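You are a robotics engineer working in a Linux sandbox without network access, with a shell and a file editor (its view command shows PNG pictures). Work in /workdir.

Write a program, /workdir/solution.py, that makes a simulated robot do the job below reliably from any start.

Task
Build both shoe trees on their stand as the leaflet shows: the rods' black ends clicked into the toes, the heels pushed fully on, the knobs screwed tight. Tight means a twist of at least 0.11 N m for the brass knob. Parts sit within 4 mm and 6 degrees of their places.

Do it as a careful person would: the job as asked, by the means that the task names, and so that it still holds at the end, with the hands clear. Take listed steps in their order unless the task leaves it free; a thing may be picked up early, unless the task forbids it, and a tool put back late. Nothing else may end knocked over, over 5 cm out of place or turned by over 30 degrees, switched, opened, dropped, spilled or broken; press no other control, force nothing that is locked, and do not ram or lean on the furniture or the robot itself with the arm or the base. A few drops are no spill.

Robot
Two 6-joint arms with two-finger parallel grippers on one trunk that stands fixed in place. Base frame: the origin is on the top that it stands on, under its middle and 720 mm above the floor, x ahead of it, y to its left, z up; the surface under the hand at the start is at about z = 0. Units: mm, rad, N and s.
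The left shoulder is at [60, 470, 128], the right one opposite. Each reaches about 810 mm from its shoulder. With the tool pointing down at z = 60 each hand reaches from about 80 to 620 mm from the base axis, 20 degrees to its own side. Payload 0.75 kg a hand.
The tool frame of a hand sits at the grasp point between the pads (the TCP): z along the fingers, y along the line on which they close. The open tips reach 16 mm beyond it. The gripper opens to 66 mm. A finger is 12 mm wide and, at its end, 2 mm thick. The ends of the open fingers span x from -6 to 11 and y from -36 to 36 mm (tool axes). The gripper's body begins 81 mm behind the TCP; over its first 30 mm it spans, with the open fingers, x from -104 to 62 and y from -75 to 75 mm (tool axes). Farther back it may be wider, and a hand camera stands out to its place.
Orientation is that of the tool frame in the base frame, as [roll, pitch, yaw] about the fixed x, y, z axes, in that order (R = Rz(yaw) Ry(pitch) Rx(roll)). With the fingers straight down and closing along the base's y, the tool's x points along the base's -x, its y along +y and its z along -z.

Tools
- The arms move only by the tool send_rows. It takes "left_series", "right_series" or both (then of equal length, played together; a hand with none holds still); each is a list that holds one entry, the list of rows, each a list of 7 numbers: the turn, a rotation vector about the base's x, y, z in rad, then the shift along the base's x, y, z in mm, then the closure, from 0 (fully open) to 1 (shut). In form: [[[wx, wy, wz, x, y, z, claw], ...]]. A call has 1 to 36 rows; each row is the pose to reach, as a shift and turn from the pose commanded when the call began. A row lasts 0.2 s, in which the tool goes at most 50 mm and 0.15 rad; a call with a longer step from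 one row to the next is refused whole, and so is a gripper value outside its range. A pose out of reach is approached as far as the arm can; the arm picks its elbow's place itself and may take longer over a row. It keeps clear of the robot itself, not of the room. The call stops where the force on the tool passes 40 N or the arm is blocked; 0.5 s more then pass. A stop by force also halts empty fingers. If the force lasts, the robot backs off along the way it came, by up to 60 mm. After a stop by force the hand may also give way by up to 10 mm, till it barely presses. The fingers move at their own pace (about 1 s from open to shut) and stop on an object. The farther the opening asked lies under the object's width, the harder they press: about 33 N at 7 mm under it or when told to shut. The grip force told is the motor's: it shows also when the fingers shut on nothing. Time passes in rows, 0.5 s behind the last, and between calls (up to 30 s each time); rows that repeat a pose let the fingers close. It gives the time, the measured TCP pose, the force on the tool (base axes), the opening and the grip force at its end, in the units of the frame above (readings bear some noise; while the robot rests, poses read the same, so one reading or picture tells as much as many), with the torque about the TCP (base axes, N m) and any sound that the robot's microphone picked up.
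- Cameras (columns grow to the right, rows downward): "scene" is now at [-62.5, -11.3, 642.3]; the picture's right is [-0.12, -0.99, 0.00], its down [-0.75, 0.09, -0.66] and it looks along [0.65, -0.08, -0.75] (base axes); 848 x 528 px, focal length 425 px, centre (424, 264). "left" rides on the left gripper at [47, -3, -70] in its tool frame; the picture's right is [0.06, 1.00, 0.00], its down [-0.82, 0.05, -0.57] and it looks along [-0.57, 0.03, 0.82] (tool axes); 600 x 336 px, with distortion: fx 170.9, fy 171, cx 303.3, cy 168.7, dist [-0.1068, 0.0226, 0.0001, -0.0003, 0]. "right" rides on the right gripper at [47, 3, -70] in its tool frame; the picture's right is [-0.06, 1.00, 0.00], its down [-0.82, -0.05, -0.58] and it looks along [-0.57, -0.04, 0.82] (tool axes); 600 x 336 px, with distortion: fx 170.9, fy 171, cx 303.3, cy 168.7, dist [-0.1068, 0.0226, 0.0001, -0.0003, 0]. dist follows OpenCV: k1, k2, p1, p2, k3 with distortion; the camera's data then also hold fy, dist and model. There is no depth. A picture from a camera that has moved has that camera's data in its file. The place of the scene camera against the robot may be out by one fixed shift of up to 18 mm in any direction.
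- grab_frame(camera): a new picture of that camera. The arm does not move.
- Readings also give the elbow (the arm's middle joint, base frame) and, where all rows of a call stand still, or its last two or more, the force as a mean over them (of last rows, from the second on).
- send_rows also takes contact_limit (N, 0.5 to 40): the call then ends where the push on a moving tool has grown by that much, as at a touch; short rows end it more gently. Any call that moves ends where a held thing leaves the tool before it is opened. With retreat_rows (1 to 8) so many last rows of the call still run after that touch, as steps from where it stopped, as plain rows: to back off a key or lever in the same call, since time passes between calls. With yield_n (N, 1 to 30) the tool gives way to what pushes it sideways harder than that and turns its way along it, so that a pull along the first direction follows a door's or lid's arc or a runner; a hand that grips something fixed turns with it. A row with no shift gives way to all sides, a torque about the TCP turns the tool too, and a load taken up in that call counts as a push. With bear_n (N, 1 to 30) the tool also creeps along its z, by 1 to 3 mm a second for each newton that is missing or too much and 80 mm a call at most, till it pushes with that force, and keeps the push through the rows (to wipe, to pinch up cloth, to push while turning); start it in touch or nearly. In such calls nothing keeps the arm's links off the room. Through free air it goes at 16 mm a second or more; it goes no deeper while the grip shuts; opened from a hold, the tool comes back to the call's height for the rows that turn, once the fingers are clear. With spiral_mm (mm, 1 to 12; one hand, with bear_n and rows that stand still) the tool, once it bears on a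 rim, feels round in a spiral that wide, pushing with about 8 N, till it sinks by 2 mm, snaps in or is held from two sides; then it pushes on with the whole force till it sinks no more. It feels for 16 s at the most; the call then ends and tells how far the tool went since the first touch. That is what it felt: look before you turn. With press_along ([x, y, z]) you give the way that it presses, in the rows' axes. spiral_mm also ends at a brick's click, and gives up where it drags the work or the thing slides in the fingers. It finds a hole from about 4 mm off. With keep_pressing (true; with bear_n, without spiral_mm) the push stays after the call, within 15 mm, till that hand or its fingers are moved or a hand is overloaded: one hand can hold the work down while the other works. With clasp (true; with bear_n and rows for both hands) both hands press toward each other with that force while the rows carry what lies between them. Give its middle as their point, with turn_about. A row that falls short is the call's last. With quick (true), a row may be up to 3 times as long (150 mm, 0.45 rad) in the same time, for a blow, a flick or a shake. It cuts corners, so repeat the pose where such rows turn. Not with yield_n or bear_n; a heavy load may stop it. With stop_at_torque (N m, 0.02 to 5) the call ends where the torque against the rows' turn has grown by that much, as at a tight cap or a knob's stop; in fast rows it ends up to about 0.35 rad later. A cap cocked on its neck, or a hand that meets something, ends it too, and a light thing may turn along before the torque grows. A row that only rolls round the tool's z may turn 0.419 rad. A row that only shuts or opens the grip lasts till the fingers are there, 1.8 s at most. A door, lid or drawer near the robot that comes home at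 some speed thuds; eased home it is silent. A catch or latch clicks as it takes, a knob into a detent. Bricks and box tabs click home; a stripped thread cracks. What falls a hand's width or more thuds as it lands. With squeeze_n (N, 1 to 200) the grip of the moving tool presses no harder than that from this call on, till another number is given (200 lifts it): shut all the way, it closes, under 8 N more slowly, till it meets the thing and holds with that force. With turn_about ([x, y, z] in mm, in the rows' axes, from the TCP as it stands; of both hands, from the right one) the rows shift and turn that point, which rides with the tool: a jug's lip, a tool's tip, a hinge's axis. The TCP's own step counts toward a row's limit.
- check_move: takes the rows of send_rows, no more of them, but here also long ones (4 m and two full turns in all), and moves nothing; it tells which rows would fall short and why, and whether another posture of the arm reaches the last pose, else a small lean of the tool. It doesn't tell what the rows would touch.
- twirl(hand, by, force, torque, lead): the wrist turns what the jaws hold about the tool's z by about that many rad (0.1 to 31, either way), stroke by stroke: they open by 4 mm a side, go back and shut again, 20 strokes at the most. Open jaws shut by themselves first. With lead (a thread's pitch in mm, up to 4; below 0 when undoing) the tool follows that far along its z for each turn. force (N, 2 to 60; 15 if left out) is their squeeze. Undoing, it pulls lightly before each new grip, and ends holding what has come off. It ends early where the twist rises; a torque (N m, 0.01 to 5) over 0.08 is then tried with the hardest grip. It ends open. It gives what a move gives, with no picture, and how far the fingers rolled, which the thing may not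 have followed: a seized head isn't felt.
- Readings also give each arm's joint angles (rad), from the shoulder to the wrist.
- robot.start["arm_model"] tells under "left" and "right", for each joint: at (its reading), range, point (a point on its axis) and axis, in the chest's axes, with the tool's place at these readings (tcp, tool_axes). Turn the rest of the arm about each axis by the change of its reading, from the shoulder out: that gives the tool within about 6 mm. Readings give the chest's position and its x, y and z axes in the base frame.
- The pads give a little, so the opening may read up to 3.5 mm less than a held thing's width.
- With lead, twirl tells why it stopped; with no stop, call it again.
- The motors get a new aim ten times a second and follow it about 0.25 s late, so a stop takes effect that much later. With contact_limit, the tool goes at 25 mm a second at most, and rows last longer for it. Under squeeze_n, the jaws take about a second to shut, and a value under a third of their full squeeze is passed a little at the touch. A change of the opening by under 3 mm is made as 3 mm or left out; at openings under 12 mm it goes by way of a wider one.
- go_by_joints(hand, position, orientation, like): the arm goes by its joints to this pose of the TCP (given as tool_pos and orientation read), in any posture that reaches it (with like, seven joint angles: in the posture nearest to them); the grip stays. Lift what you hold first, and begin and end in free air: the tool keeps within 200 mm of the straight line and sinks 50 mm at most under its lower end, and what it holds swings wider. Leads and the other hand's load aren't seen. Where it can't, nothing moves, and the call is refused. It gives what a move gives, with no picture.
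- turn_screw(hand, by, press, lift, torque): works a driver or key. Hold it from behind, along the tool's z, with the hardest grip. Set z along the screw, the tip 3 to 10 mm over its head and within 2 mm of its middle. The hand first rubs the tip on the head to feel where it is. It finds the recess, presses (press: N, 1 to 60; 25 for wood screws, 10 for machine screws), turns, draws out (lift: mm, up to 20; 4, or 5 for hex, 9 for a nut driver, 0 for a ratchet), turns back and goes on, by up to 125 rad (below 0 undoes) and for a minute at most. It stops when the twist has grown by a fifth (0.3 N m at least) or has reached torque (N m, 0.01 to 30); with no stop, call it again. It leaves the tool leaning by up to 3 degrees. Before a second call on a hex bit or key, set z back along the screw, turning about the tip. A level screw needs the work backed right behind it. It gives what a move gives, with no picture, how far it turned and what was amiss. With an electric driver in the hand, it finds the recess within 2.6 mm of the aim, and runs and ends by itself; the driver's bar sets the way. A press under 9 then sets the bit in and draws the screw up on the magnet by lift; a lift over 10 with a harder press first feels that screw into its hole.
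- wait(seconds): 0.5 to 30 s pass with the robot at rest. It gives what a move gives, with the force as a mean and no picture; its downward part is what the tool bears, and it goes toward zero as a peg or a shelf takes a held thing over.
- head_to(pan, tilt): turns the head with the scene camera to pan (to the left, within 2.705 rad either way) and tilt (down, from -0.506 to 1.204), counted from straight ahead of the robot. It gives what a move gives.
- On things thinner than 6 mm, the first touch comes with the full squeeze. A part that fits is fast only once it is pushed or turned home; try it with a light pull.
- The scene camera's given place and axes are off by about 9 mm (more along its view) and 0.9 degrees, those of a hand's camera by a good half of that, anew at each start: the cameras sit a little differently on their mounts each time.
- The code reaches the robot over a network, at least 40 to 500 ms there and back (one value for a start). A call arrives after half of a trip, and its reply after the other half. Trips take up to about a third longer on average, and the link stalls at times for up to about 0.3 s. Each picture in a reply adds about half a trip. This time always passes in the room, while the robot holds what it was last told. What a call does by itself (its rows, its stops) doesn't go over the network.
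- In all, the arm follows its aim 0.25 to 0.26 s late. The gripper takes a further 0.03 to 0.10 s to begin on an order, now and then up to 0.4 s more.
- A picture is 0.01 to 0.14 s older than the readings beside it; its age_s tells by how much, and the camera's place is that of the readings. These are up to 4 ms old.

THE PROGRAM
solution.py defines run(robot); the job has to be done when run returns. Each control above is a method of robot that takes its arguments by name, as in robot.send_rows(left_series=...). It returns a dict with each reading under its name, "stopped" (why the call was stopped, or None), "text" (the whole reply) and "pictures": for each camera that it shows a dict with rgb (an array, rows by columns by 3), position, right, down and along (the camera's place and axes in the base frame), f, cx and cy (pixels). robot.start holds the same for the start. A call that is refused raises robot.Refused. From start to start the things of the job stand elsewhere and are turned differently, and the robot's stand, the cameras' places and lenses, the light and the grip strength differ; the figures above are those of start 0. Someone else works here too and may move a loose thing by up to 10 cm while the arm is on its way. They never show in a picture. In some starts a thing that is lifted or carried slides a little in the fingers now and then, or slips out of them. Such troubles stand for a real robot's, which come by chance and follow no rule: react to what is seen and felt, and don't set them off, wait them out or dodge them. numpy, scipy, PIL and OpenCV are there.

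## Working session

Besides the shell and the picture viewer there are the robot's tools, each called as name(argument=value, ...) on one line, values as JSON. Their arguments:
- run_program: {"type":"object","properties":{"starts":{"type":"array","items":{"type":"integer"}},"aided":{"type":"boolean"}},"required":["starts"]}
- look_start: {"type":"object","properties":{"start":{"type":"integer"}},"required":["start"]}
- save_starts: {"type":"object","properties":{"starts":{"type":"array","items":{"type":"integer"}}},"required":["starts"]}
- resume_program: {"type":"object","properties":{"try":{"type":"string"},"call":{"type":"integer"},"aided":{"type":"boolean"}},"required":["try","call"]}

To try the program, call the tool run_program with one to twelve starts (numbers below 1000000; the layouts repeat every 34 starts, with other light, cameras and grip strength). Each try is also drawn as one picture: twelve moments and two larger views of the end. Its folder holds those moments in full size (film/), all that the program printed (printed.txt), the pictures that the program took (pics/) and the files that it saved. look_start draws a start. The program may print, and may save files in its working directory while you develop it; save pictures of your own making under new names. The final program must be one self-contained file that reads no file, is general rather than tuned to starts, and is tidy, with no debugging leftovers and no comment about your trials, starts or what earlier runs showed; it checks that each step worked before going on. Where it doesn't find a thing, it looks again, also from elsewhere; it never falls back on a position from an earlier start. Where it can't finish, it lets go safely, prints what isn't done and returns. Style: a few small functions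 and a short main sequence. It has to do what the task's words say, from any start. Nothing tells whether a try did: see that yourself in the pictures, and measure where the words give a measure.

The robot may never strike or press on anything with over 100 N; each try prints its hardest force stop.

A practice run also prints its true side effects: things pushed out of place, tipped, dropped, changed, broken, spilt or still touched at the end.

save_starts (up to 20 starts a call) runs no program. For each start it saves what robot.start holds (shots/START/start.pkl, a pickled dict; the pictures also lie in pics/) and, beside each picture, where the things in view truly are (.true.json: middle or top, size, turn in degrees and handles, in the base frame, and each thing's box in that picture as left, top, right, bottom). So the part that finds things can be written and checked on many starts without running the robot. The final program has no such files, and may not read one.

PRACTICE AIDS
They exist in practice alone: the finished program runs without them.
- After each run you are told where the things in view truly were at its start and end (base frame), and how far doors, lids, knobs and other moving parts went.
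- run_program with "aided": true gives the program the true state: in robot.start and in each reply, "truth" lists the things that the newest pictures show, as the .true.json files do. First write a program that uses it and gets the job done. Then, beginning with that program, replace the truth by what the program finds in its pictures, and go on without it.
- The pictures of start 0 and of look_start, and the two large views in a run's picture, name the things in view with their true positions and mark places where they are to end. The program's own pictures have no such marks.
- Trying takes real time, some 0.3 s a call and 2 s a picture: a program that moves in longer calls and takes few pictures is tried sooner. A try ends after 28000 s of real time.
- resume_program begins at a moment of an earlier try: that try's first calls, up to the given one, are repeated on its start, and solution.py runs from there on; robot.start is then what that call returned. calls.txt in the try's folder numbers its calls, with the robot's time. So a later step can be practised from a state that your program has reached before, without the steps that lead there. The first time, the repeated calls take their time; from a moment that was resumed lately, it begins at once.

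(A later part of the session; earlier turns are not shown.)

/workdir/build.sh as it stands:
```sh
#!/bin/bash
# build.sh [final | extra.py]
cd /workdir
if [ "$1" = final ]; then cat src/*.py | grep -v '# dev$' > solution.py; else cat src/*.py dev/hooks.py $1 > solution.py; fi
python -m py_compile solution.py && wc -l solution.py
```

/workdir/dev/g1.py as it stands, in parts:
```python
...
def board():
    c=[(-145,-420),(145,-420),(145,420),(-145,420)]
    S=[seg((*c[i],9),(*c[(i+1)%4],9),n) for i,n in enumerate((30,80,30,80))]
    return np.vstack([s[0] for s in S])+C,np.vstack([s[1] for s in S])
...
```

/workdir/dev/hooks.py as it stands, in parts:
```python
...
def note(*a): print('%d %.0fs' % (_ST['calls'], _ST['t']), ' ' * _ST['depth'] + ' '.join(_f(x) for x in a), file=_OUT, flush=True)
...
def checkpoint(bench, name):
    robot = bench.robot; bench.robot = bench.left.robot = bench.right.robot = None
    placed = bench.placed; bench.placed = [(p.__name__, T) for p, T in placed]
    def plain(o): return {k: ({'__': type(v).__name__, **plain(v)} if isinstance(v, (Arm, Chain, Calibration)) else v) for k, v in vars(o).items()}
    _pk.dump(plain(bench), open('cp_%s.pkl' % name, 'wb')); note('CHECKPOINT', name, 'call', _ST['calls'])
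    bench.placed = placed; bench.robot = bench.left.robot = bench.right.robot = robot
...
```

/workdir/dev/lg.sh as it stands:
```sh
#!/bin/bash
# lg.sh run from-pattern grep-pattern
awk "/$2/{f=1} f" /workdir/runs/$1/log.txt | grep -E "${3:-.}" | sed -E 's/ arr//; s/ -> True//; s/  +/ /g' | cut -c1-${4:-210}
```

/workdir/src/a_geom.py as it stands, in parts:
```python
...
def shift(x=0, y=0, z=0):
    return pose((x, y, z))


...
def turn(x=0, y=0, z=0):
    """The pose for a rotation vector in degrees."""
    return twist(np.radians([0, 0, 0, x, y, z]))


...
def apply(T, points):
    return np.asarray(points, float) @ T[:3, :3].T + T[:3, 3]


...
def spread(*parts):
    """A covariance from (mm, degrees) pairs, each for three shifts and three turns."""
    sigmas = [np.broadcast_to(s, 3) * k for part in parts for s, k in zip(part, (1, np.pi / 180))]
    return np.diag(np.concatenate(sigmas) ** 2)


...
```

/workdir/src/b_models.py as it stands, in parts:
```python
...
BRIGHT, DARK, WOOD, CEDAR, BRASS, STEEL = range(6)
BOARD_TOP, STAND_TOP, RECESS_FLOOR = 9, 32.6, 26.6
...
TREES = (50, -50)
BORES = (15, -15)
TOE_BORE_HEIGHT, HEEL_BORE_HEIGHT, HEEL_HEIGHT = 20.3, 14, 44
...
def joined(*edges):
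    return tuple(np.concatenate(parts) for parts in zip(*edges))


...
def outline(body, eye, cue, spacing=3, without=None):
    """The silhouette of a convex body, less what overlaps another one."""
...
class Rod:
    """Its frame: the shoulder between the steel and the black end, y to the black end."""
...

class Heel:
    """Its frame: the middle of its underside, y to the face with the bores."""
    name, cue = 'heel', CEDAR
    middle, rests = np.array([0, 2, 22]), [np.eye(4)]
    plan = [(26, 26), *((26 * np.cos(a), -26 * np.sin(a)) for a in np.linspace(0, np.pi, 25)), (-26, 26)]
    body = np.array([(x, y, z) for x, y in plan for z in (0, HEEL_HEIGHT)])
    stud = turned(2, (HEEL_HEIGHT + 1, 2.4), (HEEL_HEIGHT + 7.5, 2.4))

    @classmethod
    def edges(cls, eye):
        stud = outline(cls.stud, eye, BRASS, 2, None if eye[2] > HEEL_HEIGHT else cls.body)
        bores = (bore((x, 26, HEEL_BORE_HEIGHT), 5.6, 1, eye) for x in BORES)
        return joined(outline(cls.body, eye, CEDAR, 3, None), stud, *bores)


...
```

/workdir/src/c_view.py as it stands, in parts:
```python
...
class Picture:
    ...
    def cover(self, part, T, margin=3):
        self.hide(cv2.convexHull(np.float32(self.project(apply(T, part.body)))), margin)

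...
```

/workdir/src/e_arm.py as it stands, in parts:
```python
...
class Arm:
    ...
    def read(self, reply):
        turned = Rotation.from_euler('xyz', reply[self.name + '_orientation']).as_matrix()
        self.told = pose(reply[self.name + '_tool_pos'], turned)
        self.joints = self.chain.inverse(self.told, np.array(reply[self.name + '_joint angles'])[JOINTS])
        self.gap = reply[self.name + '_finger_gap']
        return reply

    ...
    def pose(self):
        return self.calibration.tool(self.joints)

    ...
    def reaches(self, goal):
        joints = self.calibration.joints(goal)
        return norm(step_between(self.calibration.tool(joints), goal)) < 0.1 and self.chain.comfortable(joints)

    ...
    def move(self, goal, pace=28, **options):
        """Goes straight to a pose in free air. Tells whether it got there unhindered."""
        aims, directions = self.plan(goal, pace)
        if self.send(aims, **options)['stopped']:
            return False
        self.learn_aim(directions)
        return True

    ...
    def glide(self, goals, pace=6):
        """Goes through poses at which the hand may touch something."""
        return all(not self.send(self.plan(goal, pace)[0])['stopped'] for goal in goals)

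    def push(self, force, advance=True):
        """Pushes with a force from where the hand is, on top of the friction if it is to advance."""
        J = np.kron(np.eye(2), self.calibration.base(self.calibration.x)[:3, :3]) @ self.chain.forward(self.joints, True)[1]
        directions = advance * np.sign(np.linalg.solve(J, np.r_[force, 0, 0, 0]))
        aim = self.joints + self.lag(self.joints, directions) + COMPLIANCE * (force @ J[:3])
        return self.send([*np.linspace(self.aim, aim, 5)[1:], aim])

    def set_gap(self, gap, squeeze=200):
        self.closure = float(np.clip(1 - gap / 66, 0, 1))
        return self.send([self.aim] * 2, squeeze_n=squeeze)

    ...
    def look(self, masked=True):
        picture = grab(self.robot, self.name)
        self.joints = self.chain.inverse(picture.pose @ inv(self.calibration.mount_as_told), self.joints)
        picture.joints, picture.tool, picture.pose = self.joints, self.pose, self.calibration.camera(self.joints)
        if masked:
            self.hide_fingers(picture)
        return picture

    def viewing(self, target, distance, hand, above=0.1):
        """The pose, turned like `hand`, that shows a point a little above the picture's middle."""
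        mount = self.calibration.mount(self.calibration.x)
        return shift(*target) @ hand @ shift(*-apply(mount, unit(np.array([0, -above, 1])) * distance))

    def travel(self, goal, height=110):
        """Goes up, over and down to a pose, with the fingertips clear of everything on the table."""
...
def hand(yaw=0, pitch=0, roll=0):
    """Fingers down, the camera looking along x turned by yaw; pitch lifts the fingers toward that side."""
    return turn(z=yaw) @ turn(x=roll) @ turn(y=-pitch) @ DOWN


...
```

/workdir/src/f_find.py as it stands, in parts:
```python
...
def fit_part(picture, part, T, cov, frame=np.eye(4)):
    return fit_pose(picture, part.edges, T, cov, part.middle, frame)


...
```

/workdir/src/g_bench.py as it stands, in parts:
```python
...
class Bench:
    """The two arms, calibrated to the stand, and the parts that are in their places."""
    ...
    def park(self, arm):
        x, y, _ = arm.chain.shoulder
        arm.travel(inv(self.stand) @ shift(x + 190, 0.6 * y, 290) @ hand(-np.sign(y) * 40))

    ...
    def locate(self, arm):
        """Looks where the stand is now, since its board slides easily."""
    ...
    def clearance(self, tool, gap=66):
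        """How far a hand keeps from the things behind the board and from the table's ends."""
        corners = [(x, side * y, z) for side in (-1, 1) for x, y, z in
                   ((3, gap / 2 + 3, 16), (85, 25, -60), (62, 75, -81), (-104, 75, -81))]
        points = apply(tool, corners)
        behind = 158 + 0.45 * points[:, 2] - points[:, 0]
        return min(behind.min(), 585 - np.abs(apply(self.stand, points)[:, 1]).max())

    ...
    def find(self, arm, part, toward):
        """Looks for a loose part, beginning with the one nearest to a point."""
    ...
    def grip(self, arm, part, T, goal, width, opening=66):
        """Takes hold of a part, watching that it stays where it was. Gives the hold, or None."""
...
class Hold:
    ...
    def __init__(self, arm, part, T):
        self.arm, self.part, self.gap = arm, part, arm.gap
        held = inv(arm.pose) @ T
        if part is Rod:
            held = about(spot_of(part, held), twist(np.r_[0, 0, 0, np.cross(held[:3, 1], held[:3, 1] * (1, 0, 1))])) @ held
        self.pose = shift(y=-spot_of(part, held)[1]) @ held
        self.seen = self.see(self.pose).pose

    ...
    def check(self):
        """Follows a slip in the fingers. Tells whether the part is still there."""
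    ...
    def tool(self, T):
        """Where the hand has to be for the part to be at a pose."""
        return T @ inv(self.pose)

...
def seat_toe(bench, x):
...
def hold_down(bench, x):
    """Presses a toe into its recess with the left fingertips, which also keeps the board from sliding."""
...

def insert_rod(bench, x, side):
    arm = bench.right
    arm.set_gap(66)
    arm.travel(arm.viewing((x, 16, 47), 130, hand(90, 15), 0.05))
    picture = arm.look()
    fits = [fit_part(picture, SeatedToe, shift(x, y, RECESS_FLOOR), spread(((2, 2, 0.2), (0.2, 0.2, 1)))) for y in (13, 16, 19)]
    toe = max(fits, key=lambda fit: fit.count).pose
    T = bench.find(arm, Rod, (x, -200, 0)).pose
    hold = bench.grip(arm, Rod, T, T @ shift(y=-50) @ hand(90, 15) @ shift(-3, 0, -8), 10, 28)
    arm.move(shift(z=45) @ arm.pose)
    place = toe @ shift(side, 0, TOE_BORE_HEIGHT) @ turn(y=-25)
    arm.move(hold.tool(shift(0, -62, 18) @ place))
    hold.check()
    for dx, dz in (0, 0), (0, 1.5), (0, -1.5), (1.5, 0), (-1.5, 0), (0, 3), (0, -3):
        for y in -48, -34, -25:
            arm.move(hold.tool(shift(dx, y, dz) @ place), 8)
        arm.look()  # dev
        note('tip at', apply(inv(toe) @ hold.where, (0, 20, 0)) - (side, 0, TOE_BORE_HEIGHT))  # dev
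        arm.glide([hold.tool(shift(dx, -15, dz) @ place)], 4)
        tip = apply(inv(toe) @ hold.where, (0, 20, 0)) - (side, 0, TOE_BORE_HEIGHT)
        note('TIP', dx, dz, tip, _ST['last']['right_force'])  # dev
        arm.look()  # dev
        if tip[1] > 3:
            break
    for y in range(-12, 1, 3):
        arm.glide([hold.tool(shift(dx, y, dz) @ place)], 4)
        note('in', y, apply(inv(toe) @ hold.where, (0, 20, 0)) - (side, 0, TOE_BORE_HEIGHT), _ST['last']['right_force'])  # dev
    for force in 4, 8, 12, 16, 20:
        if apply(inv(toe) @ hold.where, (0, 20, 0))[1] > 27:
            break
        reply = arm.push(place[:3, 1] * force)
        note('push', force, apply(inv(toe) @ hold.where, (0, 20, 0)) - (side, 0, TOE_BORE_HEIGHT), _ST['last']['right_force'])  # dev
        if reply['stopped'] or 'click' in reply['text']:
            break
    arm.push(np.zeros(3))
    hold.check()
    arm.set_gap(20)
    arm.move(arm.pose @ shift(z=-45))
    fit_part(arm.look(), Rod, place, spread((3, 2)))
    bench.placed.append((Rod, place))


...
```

```bash
cd /workdir; dev/lg.sh 012_start6 "." "pkl|#|tip|TIP| in |push|held|SeatedToe|insert|set_gap right 0"
```

```text
0 0s /workdir/runs/011_start6/cp_toes.pkl
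6 256s held <-0.7 0.4 1.3 | h-0.7 z(-0.6 0.3 +)> [7.50 -0.90 22.00]
6 256s > insert_rod 50 15
10 265s fit_part pic0 SeatedToe <50.0 13.0 26.6 | h-0.0 z(0.0 0.0 +)> -> Fit(0.80 n79 <51.0 14.3 26.6 | h0.1 z(-0.0 -0.0 +)> [ 0.9 1.3 0. 0. -0. 0.1])
10 265s fit_part pic0 SeatedToe <50.0 16.0 26.6 | h-0.0 z(0.0 0.0 +)> -> Fit(0.78 n77 <50.9 14.4 26.6 | h0.1 z(-0.0 -0.0 +)> [ 0.9 -1.7 0. 0. -0. 0.1])
10 265s fit_part pic0 SeatedToe <50.0 19.0 26.6 | h-0.0 z(0.0 0.0 +)> -> Fit(0.80 n79 <50.9 14.4 26.6 | h0.1 z(-0.0 -0.0 +)> [ 0.9 -4.6 -0. 0. -0. 0.1])
24 295s set_gap right 0 -> gap 8.50 N 33.20
32 309s tip at [ 1.3 -4.9 -0.2]
33 311s TIP 0 0 [ 0.1 5.6 -1.5] [-9.30 -14.10 -0.60]
35 313s in -12 [-0.2 7.5 -1.8] [-10.60 -13.80 -0.20]
36 314s in -9 [-0.4 11.1 -1.8] [-10.40 -13.80 -0.60]
37 316s in -6 [-0.7 13.5 -2. ] [-8.10 -13.00 0.00]
38 317s in -3 [-0.6 17.8 -2. ] [-7.40 -8.90 0.00]
39 319s in 0 [-0.5 20.2 -2.2] [-12.00 -16.10 0.40]
40 320s push 4 [ 0.4 20.6 -3.1] [-7.90 -14.50 5.50]
41 322s push 8 [ 0.8 20.7 -3.1] [-7.40 -19.70 3.10]
42 324s push 12 [ 1.5 21.5 -3.4] [-13.80 -28.90 0.00]
43 325s # send_rows {} heard: snap ['heard']
43 325s push 16 [ 1.4 24.3 -3.1] [-9.70 -25.10 3.80]
44 327s push 20 [ 0.5 30.2 -2.4] [-9.40 -25.50 1.60]
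49 332s insert_rod -> None
49 332s > insert_rod 50 -15
53 340s fit_part pic11 SeatedToe <50.0 13.0 26.6 | h-0.0 z(0.0 0.0 +)> -> Fit(0.63 n62 <50.7 14.4 26.5 | h0.6 z(-0.0 -0.0 +)> [ 0.1 1.4 -0.1 0. -0. 0.6])
53 340s fit_part pic11 SeatedToe <50.0 16.0 26.6 | h-0.0 z(0.0 0.0 +)> -> Fit(0.62 n61 <50.7 14.5 26.5 | h0.7 z(-0.0 -0.1 +)> [ 0.1 -1.5 -0.1 0.1 -0. 0.7])
53 340s fit_part pic11 SeatedToe <50.0 19.0 26.6 | h-0.0 z(0.0 0.0 +)> -> Fit(0.62 n61 <50.7 14.6 26.4 | h0.8 z(-0.0 -0.1 +)> [ 0.1 -4.4 -0.1 0.1 -0. 0.8])
66 370s set_gap right 0 -> gap 8.30 N 33.10
74 385s tip at [-0.6 -5.2 0.2]
75 387s TIP 0 0 [-0.4 4.4 -1.3] [-10.00 -13.50 0.20]
77 388s in -12 [-0.3 7.8 -1. ] [-8.50 -13.60 -0.50]
78 390s in -9 [-0.5 11.1 -0.9] [-9.00 -14.40 -0.80]
79 391s in -6 [ 0. 15. -1.6] [-10.20 -14.30 0.10]
80 393s in -3 [ 0. 16.9 -2.2] [-8.00 -11.70 -1.20]
81 394s in 0 [-0. 19.8 -2.1] [-9.20 -15.10 0.00]
82 396s push 4 [ 0.2 20.1 -2.4] [-9.90 -19.50 2.10]
83 397s push 8 [ 0.9 20.4 -2.8] [-11.80 -22.50 2.50]
84 399s push 12 [ 1.3 20.9 -3. ] [-12.10 -27.30 2.80]
85 401s push 16 [ 1.3 22.3 -2.7] [-13.10 -31.50 1.10]
86 402s # send_rows {} heard: snap ['heard']
86 402s push 20 [-0.1 28.2 -1.6] [-12.60 -32.40 -0.20]
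91 407s insert_rod -> None
```

```bash
cd /workdir
python - <<'E'
p='src/b_models.py'; s=open(p).read()
s=s.replace('''class Heel:
''','''class RoddedToe(Toe):
    """A seated toe with its two rods."""

    @classmethod
    def edges(cls, eye):
        rods = [outline(Rod.steel + (x, 1.5, TOE_BORE_HEIGHT), eye, STEEL, 2) for x in BORES]
        edges = joined(outline(cls.body, eye, CEDAR), *rods)
        return [values[edges[0][:, 2] > 8] for values in edges]


class Heel:
''',1)
open(p,'w').write(s)
p='src/g_bench.py'; s=open(p).read()
s=s[:s.index("def insert_rod(")]+'''def insert_rod(bench, x, side):
    arm = bench.right
    arm.set_gap(66)
    arm.travel(arm.viewing((x, 16, 47), 130, hand(90, 15), 0.05))
    picture = arm.look()
    for part, T in bench.placed:
        if part is Rod:
            picture.cover(part, T, 1)
    fits = [fit_part(picture, SeatedToe, shift(x, y, RECESS_FLOOR), spread(((2, 2, 0.2), (0.2, 0.2, 1)))) for y in (13, 17)]
    toe = max(fits, key=lambda fit: fit.count).pose
    T = bench.find(arm, Rod, (x, -200, 0)).pose
    hold = bench.grip(arm, Rod, T, T @ shift(y=-50) @ hand(90, 15) @ shift(-3, 0, -8), 10, 28)
    arm.move(shift(z=45) @ arm.pose)
    place = toe @ shift(side, 0, TOE_BORE_HEIGHT) @ turn(y=-25)
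    arm.move(hold.tool(shift(0, -62, 18) @ place))
    hold.check()
    for dx, dz in (0, 0), (0, 1.5), (0, -1.5), (1.5, 0), (-1.5, 0), (0, 3), (0, -3):
        for y in -48, -34, -25:
            arm.move(hold.tool(shift(dx, y, dz) @ place), 8)
        arm.look()  # dev
        note('tip at', apply(inv(toe) @ hold.where, (0, 20, 0)) - (side, 0, TOE_BORE_HEIGHT))  # dev
        arm.glide([hold.tool(shift(dx, -15, dz) @ place)], 4)
        tip = apply(inv(toe) @ hold.where, (0, 20, 0)) - (side, 0, TOE_BORE_HEIGHT)
        note('TIP', dx, dz, tip, _ST['last']['right_force'])  # dev
        arm.look()  # dev
        if tip[1] > 3:
            break
    arm.glide([hold.tool(shift(dx, 1, dz) @ place)], 4)
    for force in 8, 12, 15, 18, 21, 24:
        note('before', force, apply(inv(toe) @ hold.where, (0, 20, 0)) - (side, 0, TOE_BORE_HEIGHT), _ST['last']['right_force'])  # dev
        if apply(inv(toe) @ hold.where, (0, 20, 0))[1] > 29:
            break
        reply = arm.push(place[:3, 1] * force)
        if 'snap' in reply['text']:
            break
    note('after', apply(inv(toe) @ hold.where, (0, 20, 0)) - (side, 0, TOE_BORE_HEIGHT), _ST['last']['right_force'])  # dev
    arm.push(np.zeros(3))
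    arm.set_gap(20)
    arm.move(arm.pose @ shift(z=-45))
    bench.placed.append((Rod, place))


def mount_heel(bench, x):
    arm = bench.right
    arm.set_gap(66)
    T = bench.find(arm, Heel, (x, -150, 0)).pose
    grips = [T @ shift(0, 8, 24) @ hand(yaw, pitch) @ shift(-3, 0, -16) for pitch in (0, 15, -15, 30, -30) for yaw in (90, -90)]
    goal = next(G for G in grips if arm.reaches(G) and arm.reaches(G @ shift(z=-55)) and bench.clearance(G) > 0)
    hold = bench.grip(arm, Heel, T, goal, 52)
    arm.move(shift(z=125 - arm.pose[2, 3]) @ arm.pose)
    behind = shift(x, -118, STAND_TOP)
    arm.move(hold.tool(shift(z=55) @ behind))
    hold.check()
    arm.move(hold.tool(shift(z=12) @ behind), 10)
    arm.glide([hold.tool(shift(z=-1) @ behind)])
    arm.push(np.array([0, 0, -3]))
    note('heel at', hold.where)  # dev
    arm.push(np.zeros(3))
    arm.set_gap(66)
    arm.move(arm.pose @ shift(z=-50))
    arm.travel(arm.viewing((x, -50, 47), 170, hand(90, 0), 0.25))
    picture = arm.look()
    T = fit_part(picture, Heel, behind, spread(((3, 3, 0.2), (0.2, 0.2, 4)))).pose
    picture.cover(Heel, T)
    toe = fit_part(picture, RoddedToe, shift(x, 15, RECESS_FLOOR), spread(((1.5, 1.5, 0.2), (0.2, 0.2, 1)))).pose
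    hold = bench.grip(arm, Heel, T, T @ shift(0, 10, 12) @ hand(90, 25) @ shift(-3, 0, -16), 52)
    place = toe @ shift(0, -94.5 - 26, STAND_TOP - RECESS_FLOOR + 0.3)
    for y in (-4, 3, 6, 10, 14, 18, 22, 26, 30, 34, 38, 42):
        arm.glide([hold.tool(place @ shift(y=y))], 4)
        note('HEEL', y, inv(place) @ hold.where, _ST['last']['right_force'])  # dev
        if (inv(place) @ hold.where)[1, 3] < y - 5:
            break
    for force in 6, 10, 14, 18, 21:
        before = hold.where
        reply = arm.push(place[:3, 1] * force)
        note('HEEL push', force, inv(place) @ hold.where, _ST['last']['right_force'])  # dev
        if 'heard' in reply or hold.where[1, 3] - before[1, 3] > 8:
            break
    arm.push(np.zeros(3))
    where = hold.where
    arm.set_gap(66)
    arm.move(arm.pose @ shift(z=-55))
    arm.travel(arm.viewing((x, -50, 47), 170, hand(90, 0), 0.25))
    bench.placed.append((Heel, fit_part(arm.look(), Heel, where, spread(((2, 4, 0.2), (0.2, 0.2, 2)))).pose))


def run(robot):
    bench = Bench(robot)
    checkpoint(bench, 'cal')  # dev
    for x in TREES:
        seat_toe(bench, x)
    bench.locate(bench.left)
    checkpoint(bench, 'toes')  # dev
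    for x in TREES:
        hold_down(bench, x)
        for side in BORES:
            insert_rod(bench, x, side)
        bench.left.push(np.zeros(3))
    checkpoint(bench, 'rods')  # dev
    for x in TREES:
        hold_down(bench, x)
        mount_heel(bench, x)
        bench.left.push(np.zeros(3))
    bench.park(bench.left)
    bench.park(bench.right)
    checkpoint(bench, 'heels')  # dev
'''
s=s.replace("if part is Rod:\n            held = about","if part in (Rod, Heel):\n            held = about")
open(p,'w').write(s)
E
./build.sh
```

```text
1245 solution.py
```

run_program(starts=[0,6,5])

```text
start 0: the program ran to its end; ended at 852 s after 385 calls; force stops 0; side effects: trees toe0 is still touched; picture: runs/013_start0/film.png
truly, at the start (base frame, mm): cedar toe piece middle [288.0, 232.0, 35.0], turned -5.0 degrees; cedar heel piece middle [220.0, -473.0, 30.0], turned -24.0 degrees; cedar toe piece middle [402.0, 232.0, 35.0], turned 5.0 degrees; cedar heel piece middle [309.0, -487.0, 26.0], turned -30.0 degrees; steel rod middle [271.0, -267.0, 23.0], turned 0.0 degrees; steel rod middle [321.0, -267.0, 23.0], turned 0.0 degrees; brass knob middle [389.0, 374.0, 20.0], turned -64.0 degrees; steel rod middle [371.0, -267.0, 23.0], turned 0.0 degrees; steel rod middle [421.0, -267.0, 23.0], turned 0.0 degrees; brass knob middle [482.0, 326.0, 20.0], turned -60.0 degrees; shoe tree stand middle [345.0, -25.0, 29.0], turned -90.0 degrees; grey work board middle [345.0, -25.0, 12.0], turned -90.0 degrees; leaflet middle [619.0, 360.0, 133.0], turned -90.0 degrees; yellow football shirt middle [627.0, -15.0, 35.0], its own corners (two of the hem, then the upper outer ends) [[546.0, -11.0, 2.0], [622.0, 8.0, 1.0], [643.0, -113.0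, 1.0], [566.0, 58.0, 3.0]], the middle of its top edge [719.0, -68.0, 2.0], 17% lying open
truly, at the end (base frame, mm): cedar toe piece middle [291.0, 46.0, 52.0], turned 1.0 degrees; cedar heel piece middle [219.0, -474.0, 30.0], turned -23.0 degrees; cedar toe piece middle [392.0, 46.0, 52.0], turned 1.0 degrees; cedar heel piece middle [395.0, -108.0, 58.0], turned -89.0 degrees; steel rod middle [308.0, -48.0, 46.0], turned 1.0 degrees; steel rod middle [278.0, -49.0, 46.0], turned 1.0 degrees; brass knob middle [387.0, 373.0, 20.0], turned -64.0 degrees; steel rod middle [409.0, -48.0, 46.0], turned 1.0 degrees; steel rod middle [379.0, -49.0, 46.0], turned 1.0 degrees; brass knob middle [480.0, 325.0, 20.0], turned -60.0 degrees; shoe tree stand middle [342.0, -26.0, 29.0], turned -90.0 degrees; grey work board middle [343.0, -26.0, 12.0], turned -90.0 degrees; yellow football shirt middle [627.0, -15.0, 35.0], its own corners (two of the hem, then the upper outer ends) [[546.0, -11.0, 2.0], [622.0, 8.0, 1.0], [643.0, -113.0, 1.0], [566.0, 58.0, 3.0]], the middle of its top edge [719.0, -68.0, 2.0], 17% lying open; leaflet middle [619.0, -410.0, 133.0], turned -90.0 degrees; leaflet middle [619.0, 360.0, 133.0], turned -90.0 degrees
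     ~~~~~~~~~~~~~~~~~~~~~~~~~~~^^^^^^^^^^^^^^^
  File "solution.py", line 1133, in run
    mount_heel(bench, x)
    ~~~~~~~~~~^^^^^^^^^^
  File "solution.py", line 1165, in w
    try: r = fn(*a, **k)
             ~~^^^^^^^^^
  File "solution.py", line 1083, in mount_heel
    arm.move(hold.tool(shift(z=55) @ behind))
             ^^^^^^^^^
AttributeError: 'NoneType' object has no attribute 'tool'

start 6: the program ran to its end; ended at 679 s after 341 calls; force stops 1, the hardest at 40 N; side effects: trees toe1 is still touched; picture: runs/013_start6/film.png
truly, at the start (base frame, mm): cedar toe piece middle [288.0, 182.0, 35.0], turned -5.0 degrees; cedar heel piece middle [205.0, -418.0, 35.0], turned -18.0 degrees; cedar toe piece middle [402.0, 182.0, 35.0], turned 5.0 degrees; cedar heel piece middle [349.0, -424.0, 35.0], turned 137.0 degrees; steel rod middle [271.0, -317.0, 23.0], turned 0.0 degrees; steel rod middle [321.0, -317.0, 23.0], turned 0.0 degrees; brass knob middle [409.0, 337.0, 20.0], turned -131.0 degrees; steel rod middle [371.0, -317.0, 23.0], turned 0.0 degrees; steel rod middle [421.0, -317.0, 23.0], turned 0.0 degrees; brass knob middle [189.0, 213.0, 11.0], turned 138.0 degrees; leaflet middle [619.0, -460.0, 133.0], turned -90.0 degrees; shoe tree stand middle [345.0, -75.0, 29.0], turned -90.0 degrees; grey work board middle [345.0, -75.0, 12.0], turned -90.0 degrees; leaflet middle [619.0, 283.0, 133.0], turned -91.0 degrees; yellow football shirt middle [627.0, -65.0, 35.0], its own corners (two of the hem, then the upper outer ends) [[546.0, -60.0, 2.0], [622.0, -42.0, 1.0], [643.0, -163.0, 1.0], [566.0, 8.0, 3.0]], the middle of its top edge [719.0, -118.0, 2.0], 17% lying open
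truly, at the end (base frame, mm): cedar toe piece middle [292.0, 6.0, 52.0], turned 0.0 degrees; cedar heel piece middle [202.0, -410.0, 35.0], turned -18.0 degrees; cedar toe piece middle [391.0, 4.0, 52.0], turned 0.0 degrees; cedar heel piece middle [346.0, -417.0, 35.0], turned 137.0 degrees; steel rod middle [306.0, -89.0, 46.0], turned 0.0 degrees; steel rod middle [285.0, -110.0, 37.0], turned 8.0 degrees; brass knob middle [408.0, 344.0, 20.0], turned -131.0 degrees; steel rod middle [407.0, -90.0, 46.0], turned 0.0 degrees; steel rod middle [377.0, -91.0, 46.0], turned 0.0 degrees; brass knob middle [189.0, 213.0, 11.0], turned 138.0 degrees; shoe tree stand middle [342.0, -68.0, 29.0], turned -90.0 degrees; grey work board middle [343.0, -68.0, 12.0], turned -90.0 degrees; yellow football shirt middle [627.0, -65.0, 35.0], its own corners (two of the hem, then the upper outer ends) [[546.0, -60.0, 2.0], [622.0, -42.0, 1.0], [643.0, -163.0, 1.0], [566.0, 8.0, 3.0]], the middle of its top edge [719.0, -118.0, 2.0], 17% lying open; leaflet middle [619.0, 283.0, 133.0], turned -91.0 degrees; leaflet middle [619.0, -460.0, 133.0], turned -90.0 degrees
     ~~~~~~~~~~~~~~~~~~~~~~~~~~~^^^^^^^^^^^^^^^
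  File "solution.py", line 1133, in run
    mount_heel(bench, x)
    ~~~~~~~~~~^^^^^^^^^^
  File "solution.py", line 1165, in w
    try: r = fn(*a, **k)
             ~~^^^^^^^^^
  File "solution.py", line 1083, in mount_heel
    arm.move(hold.tool(shift(z=55) @ behind))
             ^^^^^^^^^
AttributeError: 'NoneType' object has no attribute 'tool'

start 5: the program ran to its end; ended at 184 s after 58 calls; force stops 0; side effects: none; picture: runs/013_start5/film.png
truly, at the start (base frame, mm): cedar toe piece middle [288.0, 282.0, 35.0], turned -5.0 degrees; cedar heel piece middle [213.0, -298.0, 35.0], turned 92.0 degrees; cedar toe piece middle [402.0, 282.0, 35.0], turned 5.0 degrees; cedar heel piece middle [348.0, -443.0, 26.0], turned 151.0 degrees; steel rod middle [271.0, -217.0, 23.0], turned 0.0 degrees; steel rod middle [321.0, -217.0, 23.0], turned 0.0 degrees; brass knob middle [186.0, 332.0, 11.0], turned -88.0 degrees; steel rod middle [371.0, -217.0, 23.0], turned 0.0 degrees; steel rod middle [421.0, -217.0, 23.0], turned 0.0 degrees; brass knob middle [468.0, 415.0, 20.0], turned -33.0 degrees; shoe tree stand middle [345.0, 25.0, 29.0], turned -90.0 degrees; grey work board middle [345.0, 25.0, 12.0], turned -90.0 degrees; yellow football shirt middle [627.0, 35.0, 35.0], its own corners (two of the hem, then the upper outer ends) [[546.0, 39.0, 2.0], [622.0, 58.0, 1.0], [643.0, -63.0, 1.0], [566.0, 108.0, 3.0]], the middle of its top edge [719.0, -18.0, 2.0], 17% lying open; leaflet middle [616.0, 398.0, 133.0], turned -90.0 degrees; leaflet middle [619.0, -360.0, 133.0], turned -90.0 degrees
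truly, at the end (base frame, mm): cedar toe piece middle [288.0, 282.0, 35.0], turned -5.0 degrees; cedar heel piece middle [213.0, -298.0, 35.0], turned 92.0 degrees; cedar toe piece middle [358.0, 360.0, 35.0], turned 6.0 degrees; cedar heel piece middle [348.0, -443.0, 26.0], turned 151.0 degrees; steel rod middle [271.0, -217.0, 23.0], turned 0.0 degrees; steel rod middle [321.0, -217.0, 23.0], turned 0.0 degrees; brass knob middle [186.0, 332.0, 11.0], turned -88.0 degrees; steel rod middle [371.0, -217.0, 23.0], turned 0.0 degrees; steel rod middle [421.0, -217.0, 23.0], turned 0.0 degrees; brass knob middle [468.0, 415.0, 20.0], turned -33.0 degrees; leaflet middle [616.0, 398.0, 133.0], turned -90.0 degrees; shoe tree stand middle [345.0, 25.0, 29.0], turned -90.0 degrees; grey work board middle [345.0, 25.0, 12.0], turned -90.0 degrees; yellow football shirt middle [627.0, 35.0, 35.0], its own corners (two of the hem, then the upper outer ends) [[546.0, 39.0, 2.0], [622.0, 58.0, 1.0], [643.0, -63.0, 1.0], [566.0, 108.0, 3.0]], the middle of its top edge [719.0, -18.0, 2.0], 17% lying open; leaflet middle [619.0, -360.0, 133.0], turned -90.0 degrees
   ~~~~~~~~~~~~~~~~~~~~~~~~~~~^^^^^^^^^^^^^^^
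  File "solution.py", line 1122, in run
    seat_toe(bench, x)
    ~~~~~~~~^^^^^^^^^^
  File "solution.py", line 1165, in w
    try: r = fn(*a, **k)
             ~~^^^^^^^^^
  File "solution.py", line 1005, in seat_toe
    arm.move(hold.tool(shift(0, -9, 36) @ nose_down))
             ^^^^^^^^^
AttributeError: 'NoneType' object has no attribute 'tool'
```

```bash
cd /workdir; for s in 5 0; do dev/lg.sh 013_start$s "CHECKPOINT toes" "#|TIP|after|HEEL|heel at|held|Rodded|Heel|CHECK|Error"; done
```

```text
104 267s CHECKPOINT toes call 104
110 286s held <-0.7 0.7 0.8 | h-0.3 z(-0.4 0.3 +)> [6.70 1.80 25.70]
137 346s TIP 0 0 [-0.2 4.8 0.1] [-9.90 -13.00 0.30]
141 353s # send_rows {} heard: snap ['heard']
141 353s after [ 1.4 21. -1.4] [-12.80 -27.60 0.50]
172 420s TIP 0 0 [-0.6 5.2 -0.1] [-8.30 -14.10 -1.20]
176 426s # send_rows {} heard: snap ['heard']
176 426s after [-0.6 21.1 -0.7] [-5.40 -19.60 3.10]
186 445s held <-0.0 0.1 0.8 | h-0.9 z(-0.3 0.4 +)> [9.80 -5.80 20.60]
213 507s TIP 0 0 [ 2.1 0.7 -2.2] [-7.60 -18.70 0.60]
219 516s TIP 0 1.50 [2. 0.8 0.4] [-6.40 -18.10 1.00]
225 525s TIP 0 -1.50 [ 1.2 5.3 -1.4] [-6.70 -12.50 1.00]
229 531s # send_rows {} heard: snap ['heard']
229 531s after [ 2.1 22.6 -2.1] [-9.60 -29.90 4.70]
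260 601s TIP 0 0 [ 0.7 -0.3 -2.2] [-7.00 -21.60 4.80]
266 610s TIP 0 1.50 [ 3.2 -0.3 -2.1] [-5.40 -21.70 1.30]
272 619s TIP 0 -1.50 [ 1.7 -0.4 -2.3] [-7.50 -22.90 3.90]
278 628s TIP 1.50 0 [ 3.6 -0.3 -2.9] [-6.50 -22.90 3.00]
284 637s TIP -1.50 0 [-0.7 3.9 0.5] [-3.80 -13.60 1.40]
289 646s # send_rows {} heard: snap ['heard']
289 646s after [-1.1 21.5 1.2] [-4.60 -21.80 1.30]
293 652s CHECKPOINT rods call 293
299 664s held <-0.2 0.5 1.2 | h-0.6 z(-0.8 0.3 +)> [7.50 -1.30 22.00]
300 666s > find right Heel [50 -150 0]
301 666s sightings pic86 Heel -> [<-46.1 -480.8 0.0 | h-0.0 z(0.0 0.0 +)> <-116.8 -473.7 0.0 | h-0.0 z(0.0 0.0 +)>]
301 666s > examine right Heel <-46.1 -480.8 0.0 | h-0.0 z(0.0 0.0 +)>
304 678s sightings pic87 Heel -> [<-35.7 -464.3 0.0 | h-0.0 z(0.0 0.0 +)> <-123.4 -438.6 0.0 | h-0.0 z(0.0 0.0 +)>]
304 678s fit_part pic87 Heel <-33.5 -462.6 0.0 | h60.9 z(0.0 0.0 +)> -> Fit(0.94 n75 <-33.5 -462.6 0.1 | h60.9 z(0.1 0.1 +)> [ 0. 0. 0. -0. 0.1 0. ])
304 678s recognise pic87 Heel <-35.7 -464.3 0.0 | h-0.0 z(0.0 0.0 +)> -> Fit(0.97 n74 <-33.5 -462.6 0.0 | h60.9 z(0.0 0.0 +)> [-0.2 -0.3 0. -0. 0. 0.1])
304 678s > grip right Heel <-33.5 -462.6 0.0 | h60.9 z(0.0 0.0 +)> <-43.1 -457.2 40.0 | h150.9 z(-0.0 -0.0 -)> 52
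308 697s fit_part pic88 Heel <-33.5 -462.6 0.0 | h60.9 z(0.0 0.0 +)> -> Fit(0.94 n75 <-32.8 -461.5 -0.0 | h60.8 z(-0.0 -0.1 +)> [ 0.7 1.1 -0. 0.1 -0. -0. ])
310 700s fit_part pic89 Heel <-33.5 -462.6 0.0 | h60.9 z(0.0 0.0 +)> -> Fit(0.91 n75 <-32.9 -461.7 0.2 | h60.9 z(0.1 -0.0 +)> [ 0.6 0.9 0.2 0.1 0.1 -0. ])
315 707s fit_part pic90 Heel <11.4 -0.1 39.9 | h90.0 z(-0.3 0.1 -)> <-43.5 -455.5 40.0 | h150.9 z(-0.5 -0.1 -)> -> Fit(0.85 n53 <12.5 0.4 39.4 | h90.0 z(-0.3 -0.0 -)> [ 1. 0.4 -0.6 -0.1 0.1 -0. ])
318 718s fit_part pic91 Heel <12.5 0.4 39.4 | h90.0 z(-0.3 -0.0 -)> <50.0 -107.1 124.2 | h90.5 z(-0.7 -0.9 -)> -> Fit(0.94 n58 <12.5 0.4 39.6 | h89.4 z(-0.3 0.1 -)> [ 0.1 0.1 0.2 0.1 -0. -0.6])
321 724s heel at <49.2 -118.5 31.6 | h0.1 z(0.0 0.1 +)>
326 731s fit_part pic92 Heel <50.0 -118.0 32.6 | h-0.0 z(0.0 0.0 +)> -> Fit(0.81 n54 <48.9 -119.0 32.5 | h-0.2 z(0.0 -0.0 +)> [-1. -1. -0.1 0. 0. -0.2])
326 731s fit_part pic92 RoddedToe <50.0 15.0 26.6 | h-0.0 z(0.0 0.0 +)> -> Fit(0.73 n188 <48.4 16.2 26.6 | h0.9 z(0.0 0.0 +)> [-2.4 1.2 -0. -0. 0. 0.9])
326 731s > grip right Heel <48.9 -119.0 32.5 | h-0.2 z(0.0 -0.0 +)> <49.0 -113.0 60.2 | h89.8 z(0.1 25.0 -)> 52
329 739s fit_part pic93 Heel <48.9 -119.0 32.5 | h-0.2 z(0.0 -0.0 +)> -> Fit(0.74 n50 <48.9 -118.2 32.0 | h1.2 z(-0.0 -0.1 +)> [-0.1 0.7 -0.4 0.1 -0. 1.3])
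331 742s fit_part pic94 Heel <48.9 -119.0 32.5 | h-0.2 z(0.0 -0.0 +)> -> Fit(0.86 n55 <48.9 -118.0 32.3 | h-0.5 z(-0.0 -0.0 +)> [-0.1 1. -0.1 -0. -0. -0.4])
335 747s fit_part pic95 Heel <18.5 0.1 22.4 | h90.0 z(-25.2 -0.2 -)> <50.2 -110.3 60.2 | h89.7 z(0.2 25.3 -)> -> Fit(0.72 n42 <18.5 0.3 22.5 | h89.8 z(-24.9 -0.3 -)> [ 0.1 0.2 0.1 -0.2 -0.3 -0.1])
336 750s HEEL -4 <-1.4 -4.7 -0.7 | h0.2 z(0.0 0.1 +)> [-11.80 -9.70 -0.60]
337 751s HEEL 3 <-0.6 2.0 -0.1 | h0.1 z(0.0 0.2 +)> [-12.20 -10.40 -0.60]
338 753s HEEL 6 <0.4 6.9 -0.6 | h0.2 z(0.1 0.2 +)> [-13.70 -11.20 -0.40]
339 755s HEEL 10 <0.6 11.2 -0.5 | h0.4 z(-0.2 0.3 +)> [-13.00 -9.90 1.80]
340 756s HEEL 14 <0.6 14.6 -0.2 | h0.1 z(-0.2 0.3 +)> [-5.70 -4.90 3.10]
341 758s HEEL 18 <0.1 18.0 -0.4 | h-0.1 z(-0.3 0.4 +)> [-12.00 -10.20 -0.10]
342 760s HEEL 22 <-0.7 20.7 -0.5 | h-0.0 z(-0.1 0.4 +)> [-13.70 -12.30 -0.30]
343 761s HEEL 26 <0.0 20.4 -0.2 | h0.2 z(-0.0 1.0 +)> [-14.20 -18.10 4.10]
344 763s HEEL push 6 <0.4 20.4 -0.1 | h0.4 z(-0.0 1.1 +)> [-9.90 -13.60 1.10]
345 765s HEEL push 10 <0.4 20.4 0.0 | h0.4 z(-0.2 1.3 +)> [-12.30 -20.60 -0.20]
346 767s HEEL push 14 <0.6 20.7 0.1 | h0.6 z(-0.2 1.5 +)> [-11.40 -22.50 -0.30]
347 768s HEEL push 18 <0.9 21.0 0.2 | h0.6 z(-0.2 1.6 +)> [-10.20 -24.80 -0.70]
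348 770s HEEL push 21 <1.5 21.4 0.2 | h0.8 z(-0.2 1.9 +)> [-17.60 -36.20 -0.10]
353 781s fit_part pic96 Heel <51.1 -82.9 33.1 | h1.7 z(-0.1 2.0 +)> -> Fit(0.61 n49 <51.3 -83.4 32.9 | h2.8 z(-0.1 1.9 +)> [ 0.1 -0.6 -0.2 0.1 0. 1.1])
360 794s held <-0.1 0.7 1.2 | h-0.6 z(-0.3 0.3 +)> [4.40 -1.80 18.90]
361 796s > find right Heel [-50 -150 0]
362 796s sightings pic97 Heel -> [<-127.3 -453.6 0.0 | h-0.0 z(0.0 0.0 +)>]
362 796s > examine right Heel <-127.3 -453.6 0.0 | h-0.0 z(0.0 0.0 +)>
365 810s sightings pic98 Heel -> [<-130.5 -449.7 0.0 | h-0.0 z(0.0 0.0 +)>]
365 810s fit_part pic98 Heel <-125.6 -445.6 3.3 | h66.9 z(-0.7 -10.5 +)> -> Fit(0.93 n79 <-125.6 -445.6 3.3 | h66.8 z(-0.7 -10.5 +)> [-0. 0. -0. -0. -0. -0.])
365 810s recognise pic98 Heel <-130.5 -449.7 0.0 | h-0.0 z(0.0 0.0 +)> -> Fit(0.93 n79 <-125.6 -445.6 3.3 | h66.9 z(-0.7 -10.5 +)> [-0. -0. 0.1 0.4 -0.2 -0. ])
365 810s > grip right Heel <-125.6 -445.6 3.3 | h66.9 z(-0.7 -10.5 +)> <-139.9 -446.7 42.3 | h156.2 z(14.4 4.3 -)> 52
370 829s fit_part pic99 Heel <-125.6 -445.6 3.3 | h66.9 z(-0.7 -10.5 +)> -> Fit(0.90 n74 <-122.4 -444.1 3.9 | h67.7 z(-0.5 -10.2 +)> [ 3.3 1.5 0.6 -0.3 0.1 0.9])
372 832s fit_part pic100 Heel <-125.6 -445.6 3.3 | h66.9 z(-0.7 -10.5 +)> -> Fit(0.89 n73 <-122.5 -443.6 3.8 | h67.6 z(-0.5 -10.4 +)> [ 3.2 1.9 0.5 -0.1 0.1 0.8])
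AttributeError: 'NoneType' object has no attribute 'tool'
```

```bash
cd /workdir; ls; wc -l src/*.py dev/hooks.py; cat build.sh
```

```text
__pycache__
build.sh
dev
pics
runs
shots
solution.py
src
start0
v
   81 src/a_geom.py
  184 src/b_models.py
  150 src/c_view.py
   98 src/d_chain.py
  176 src/e_arm.py
  152 src/f_find.py
  296 src/g_bench.py
  108 dev/hooks.py
 1245 total
#!/bin/bash
# build.sh [final | extra.py]
cd /workdir
if [ "$1" = final ]; then cat src/*.py | grep -v '# dev$' > solution.py; else cat src/*.py dev/hooks.py $1 > solution.py; fi
python -m py_compile solution.py && wc -l solution.py
```

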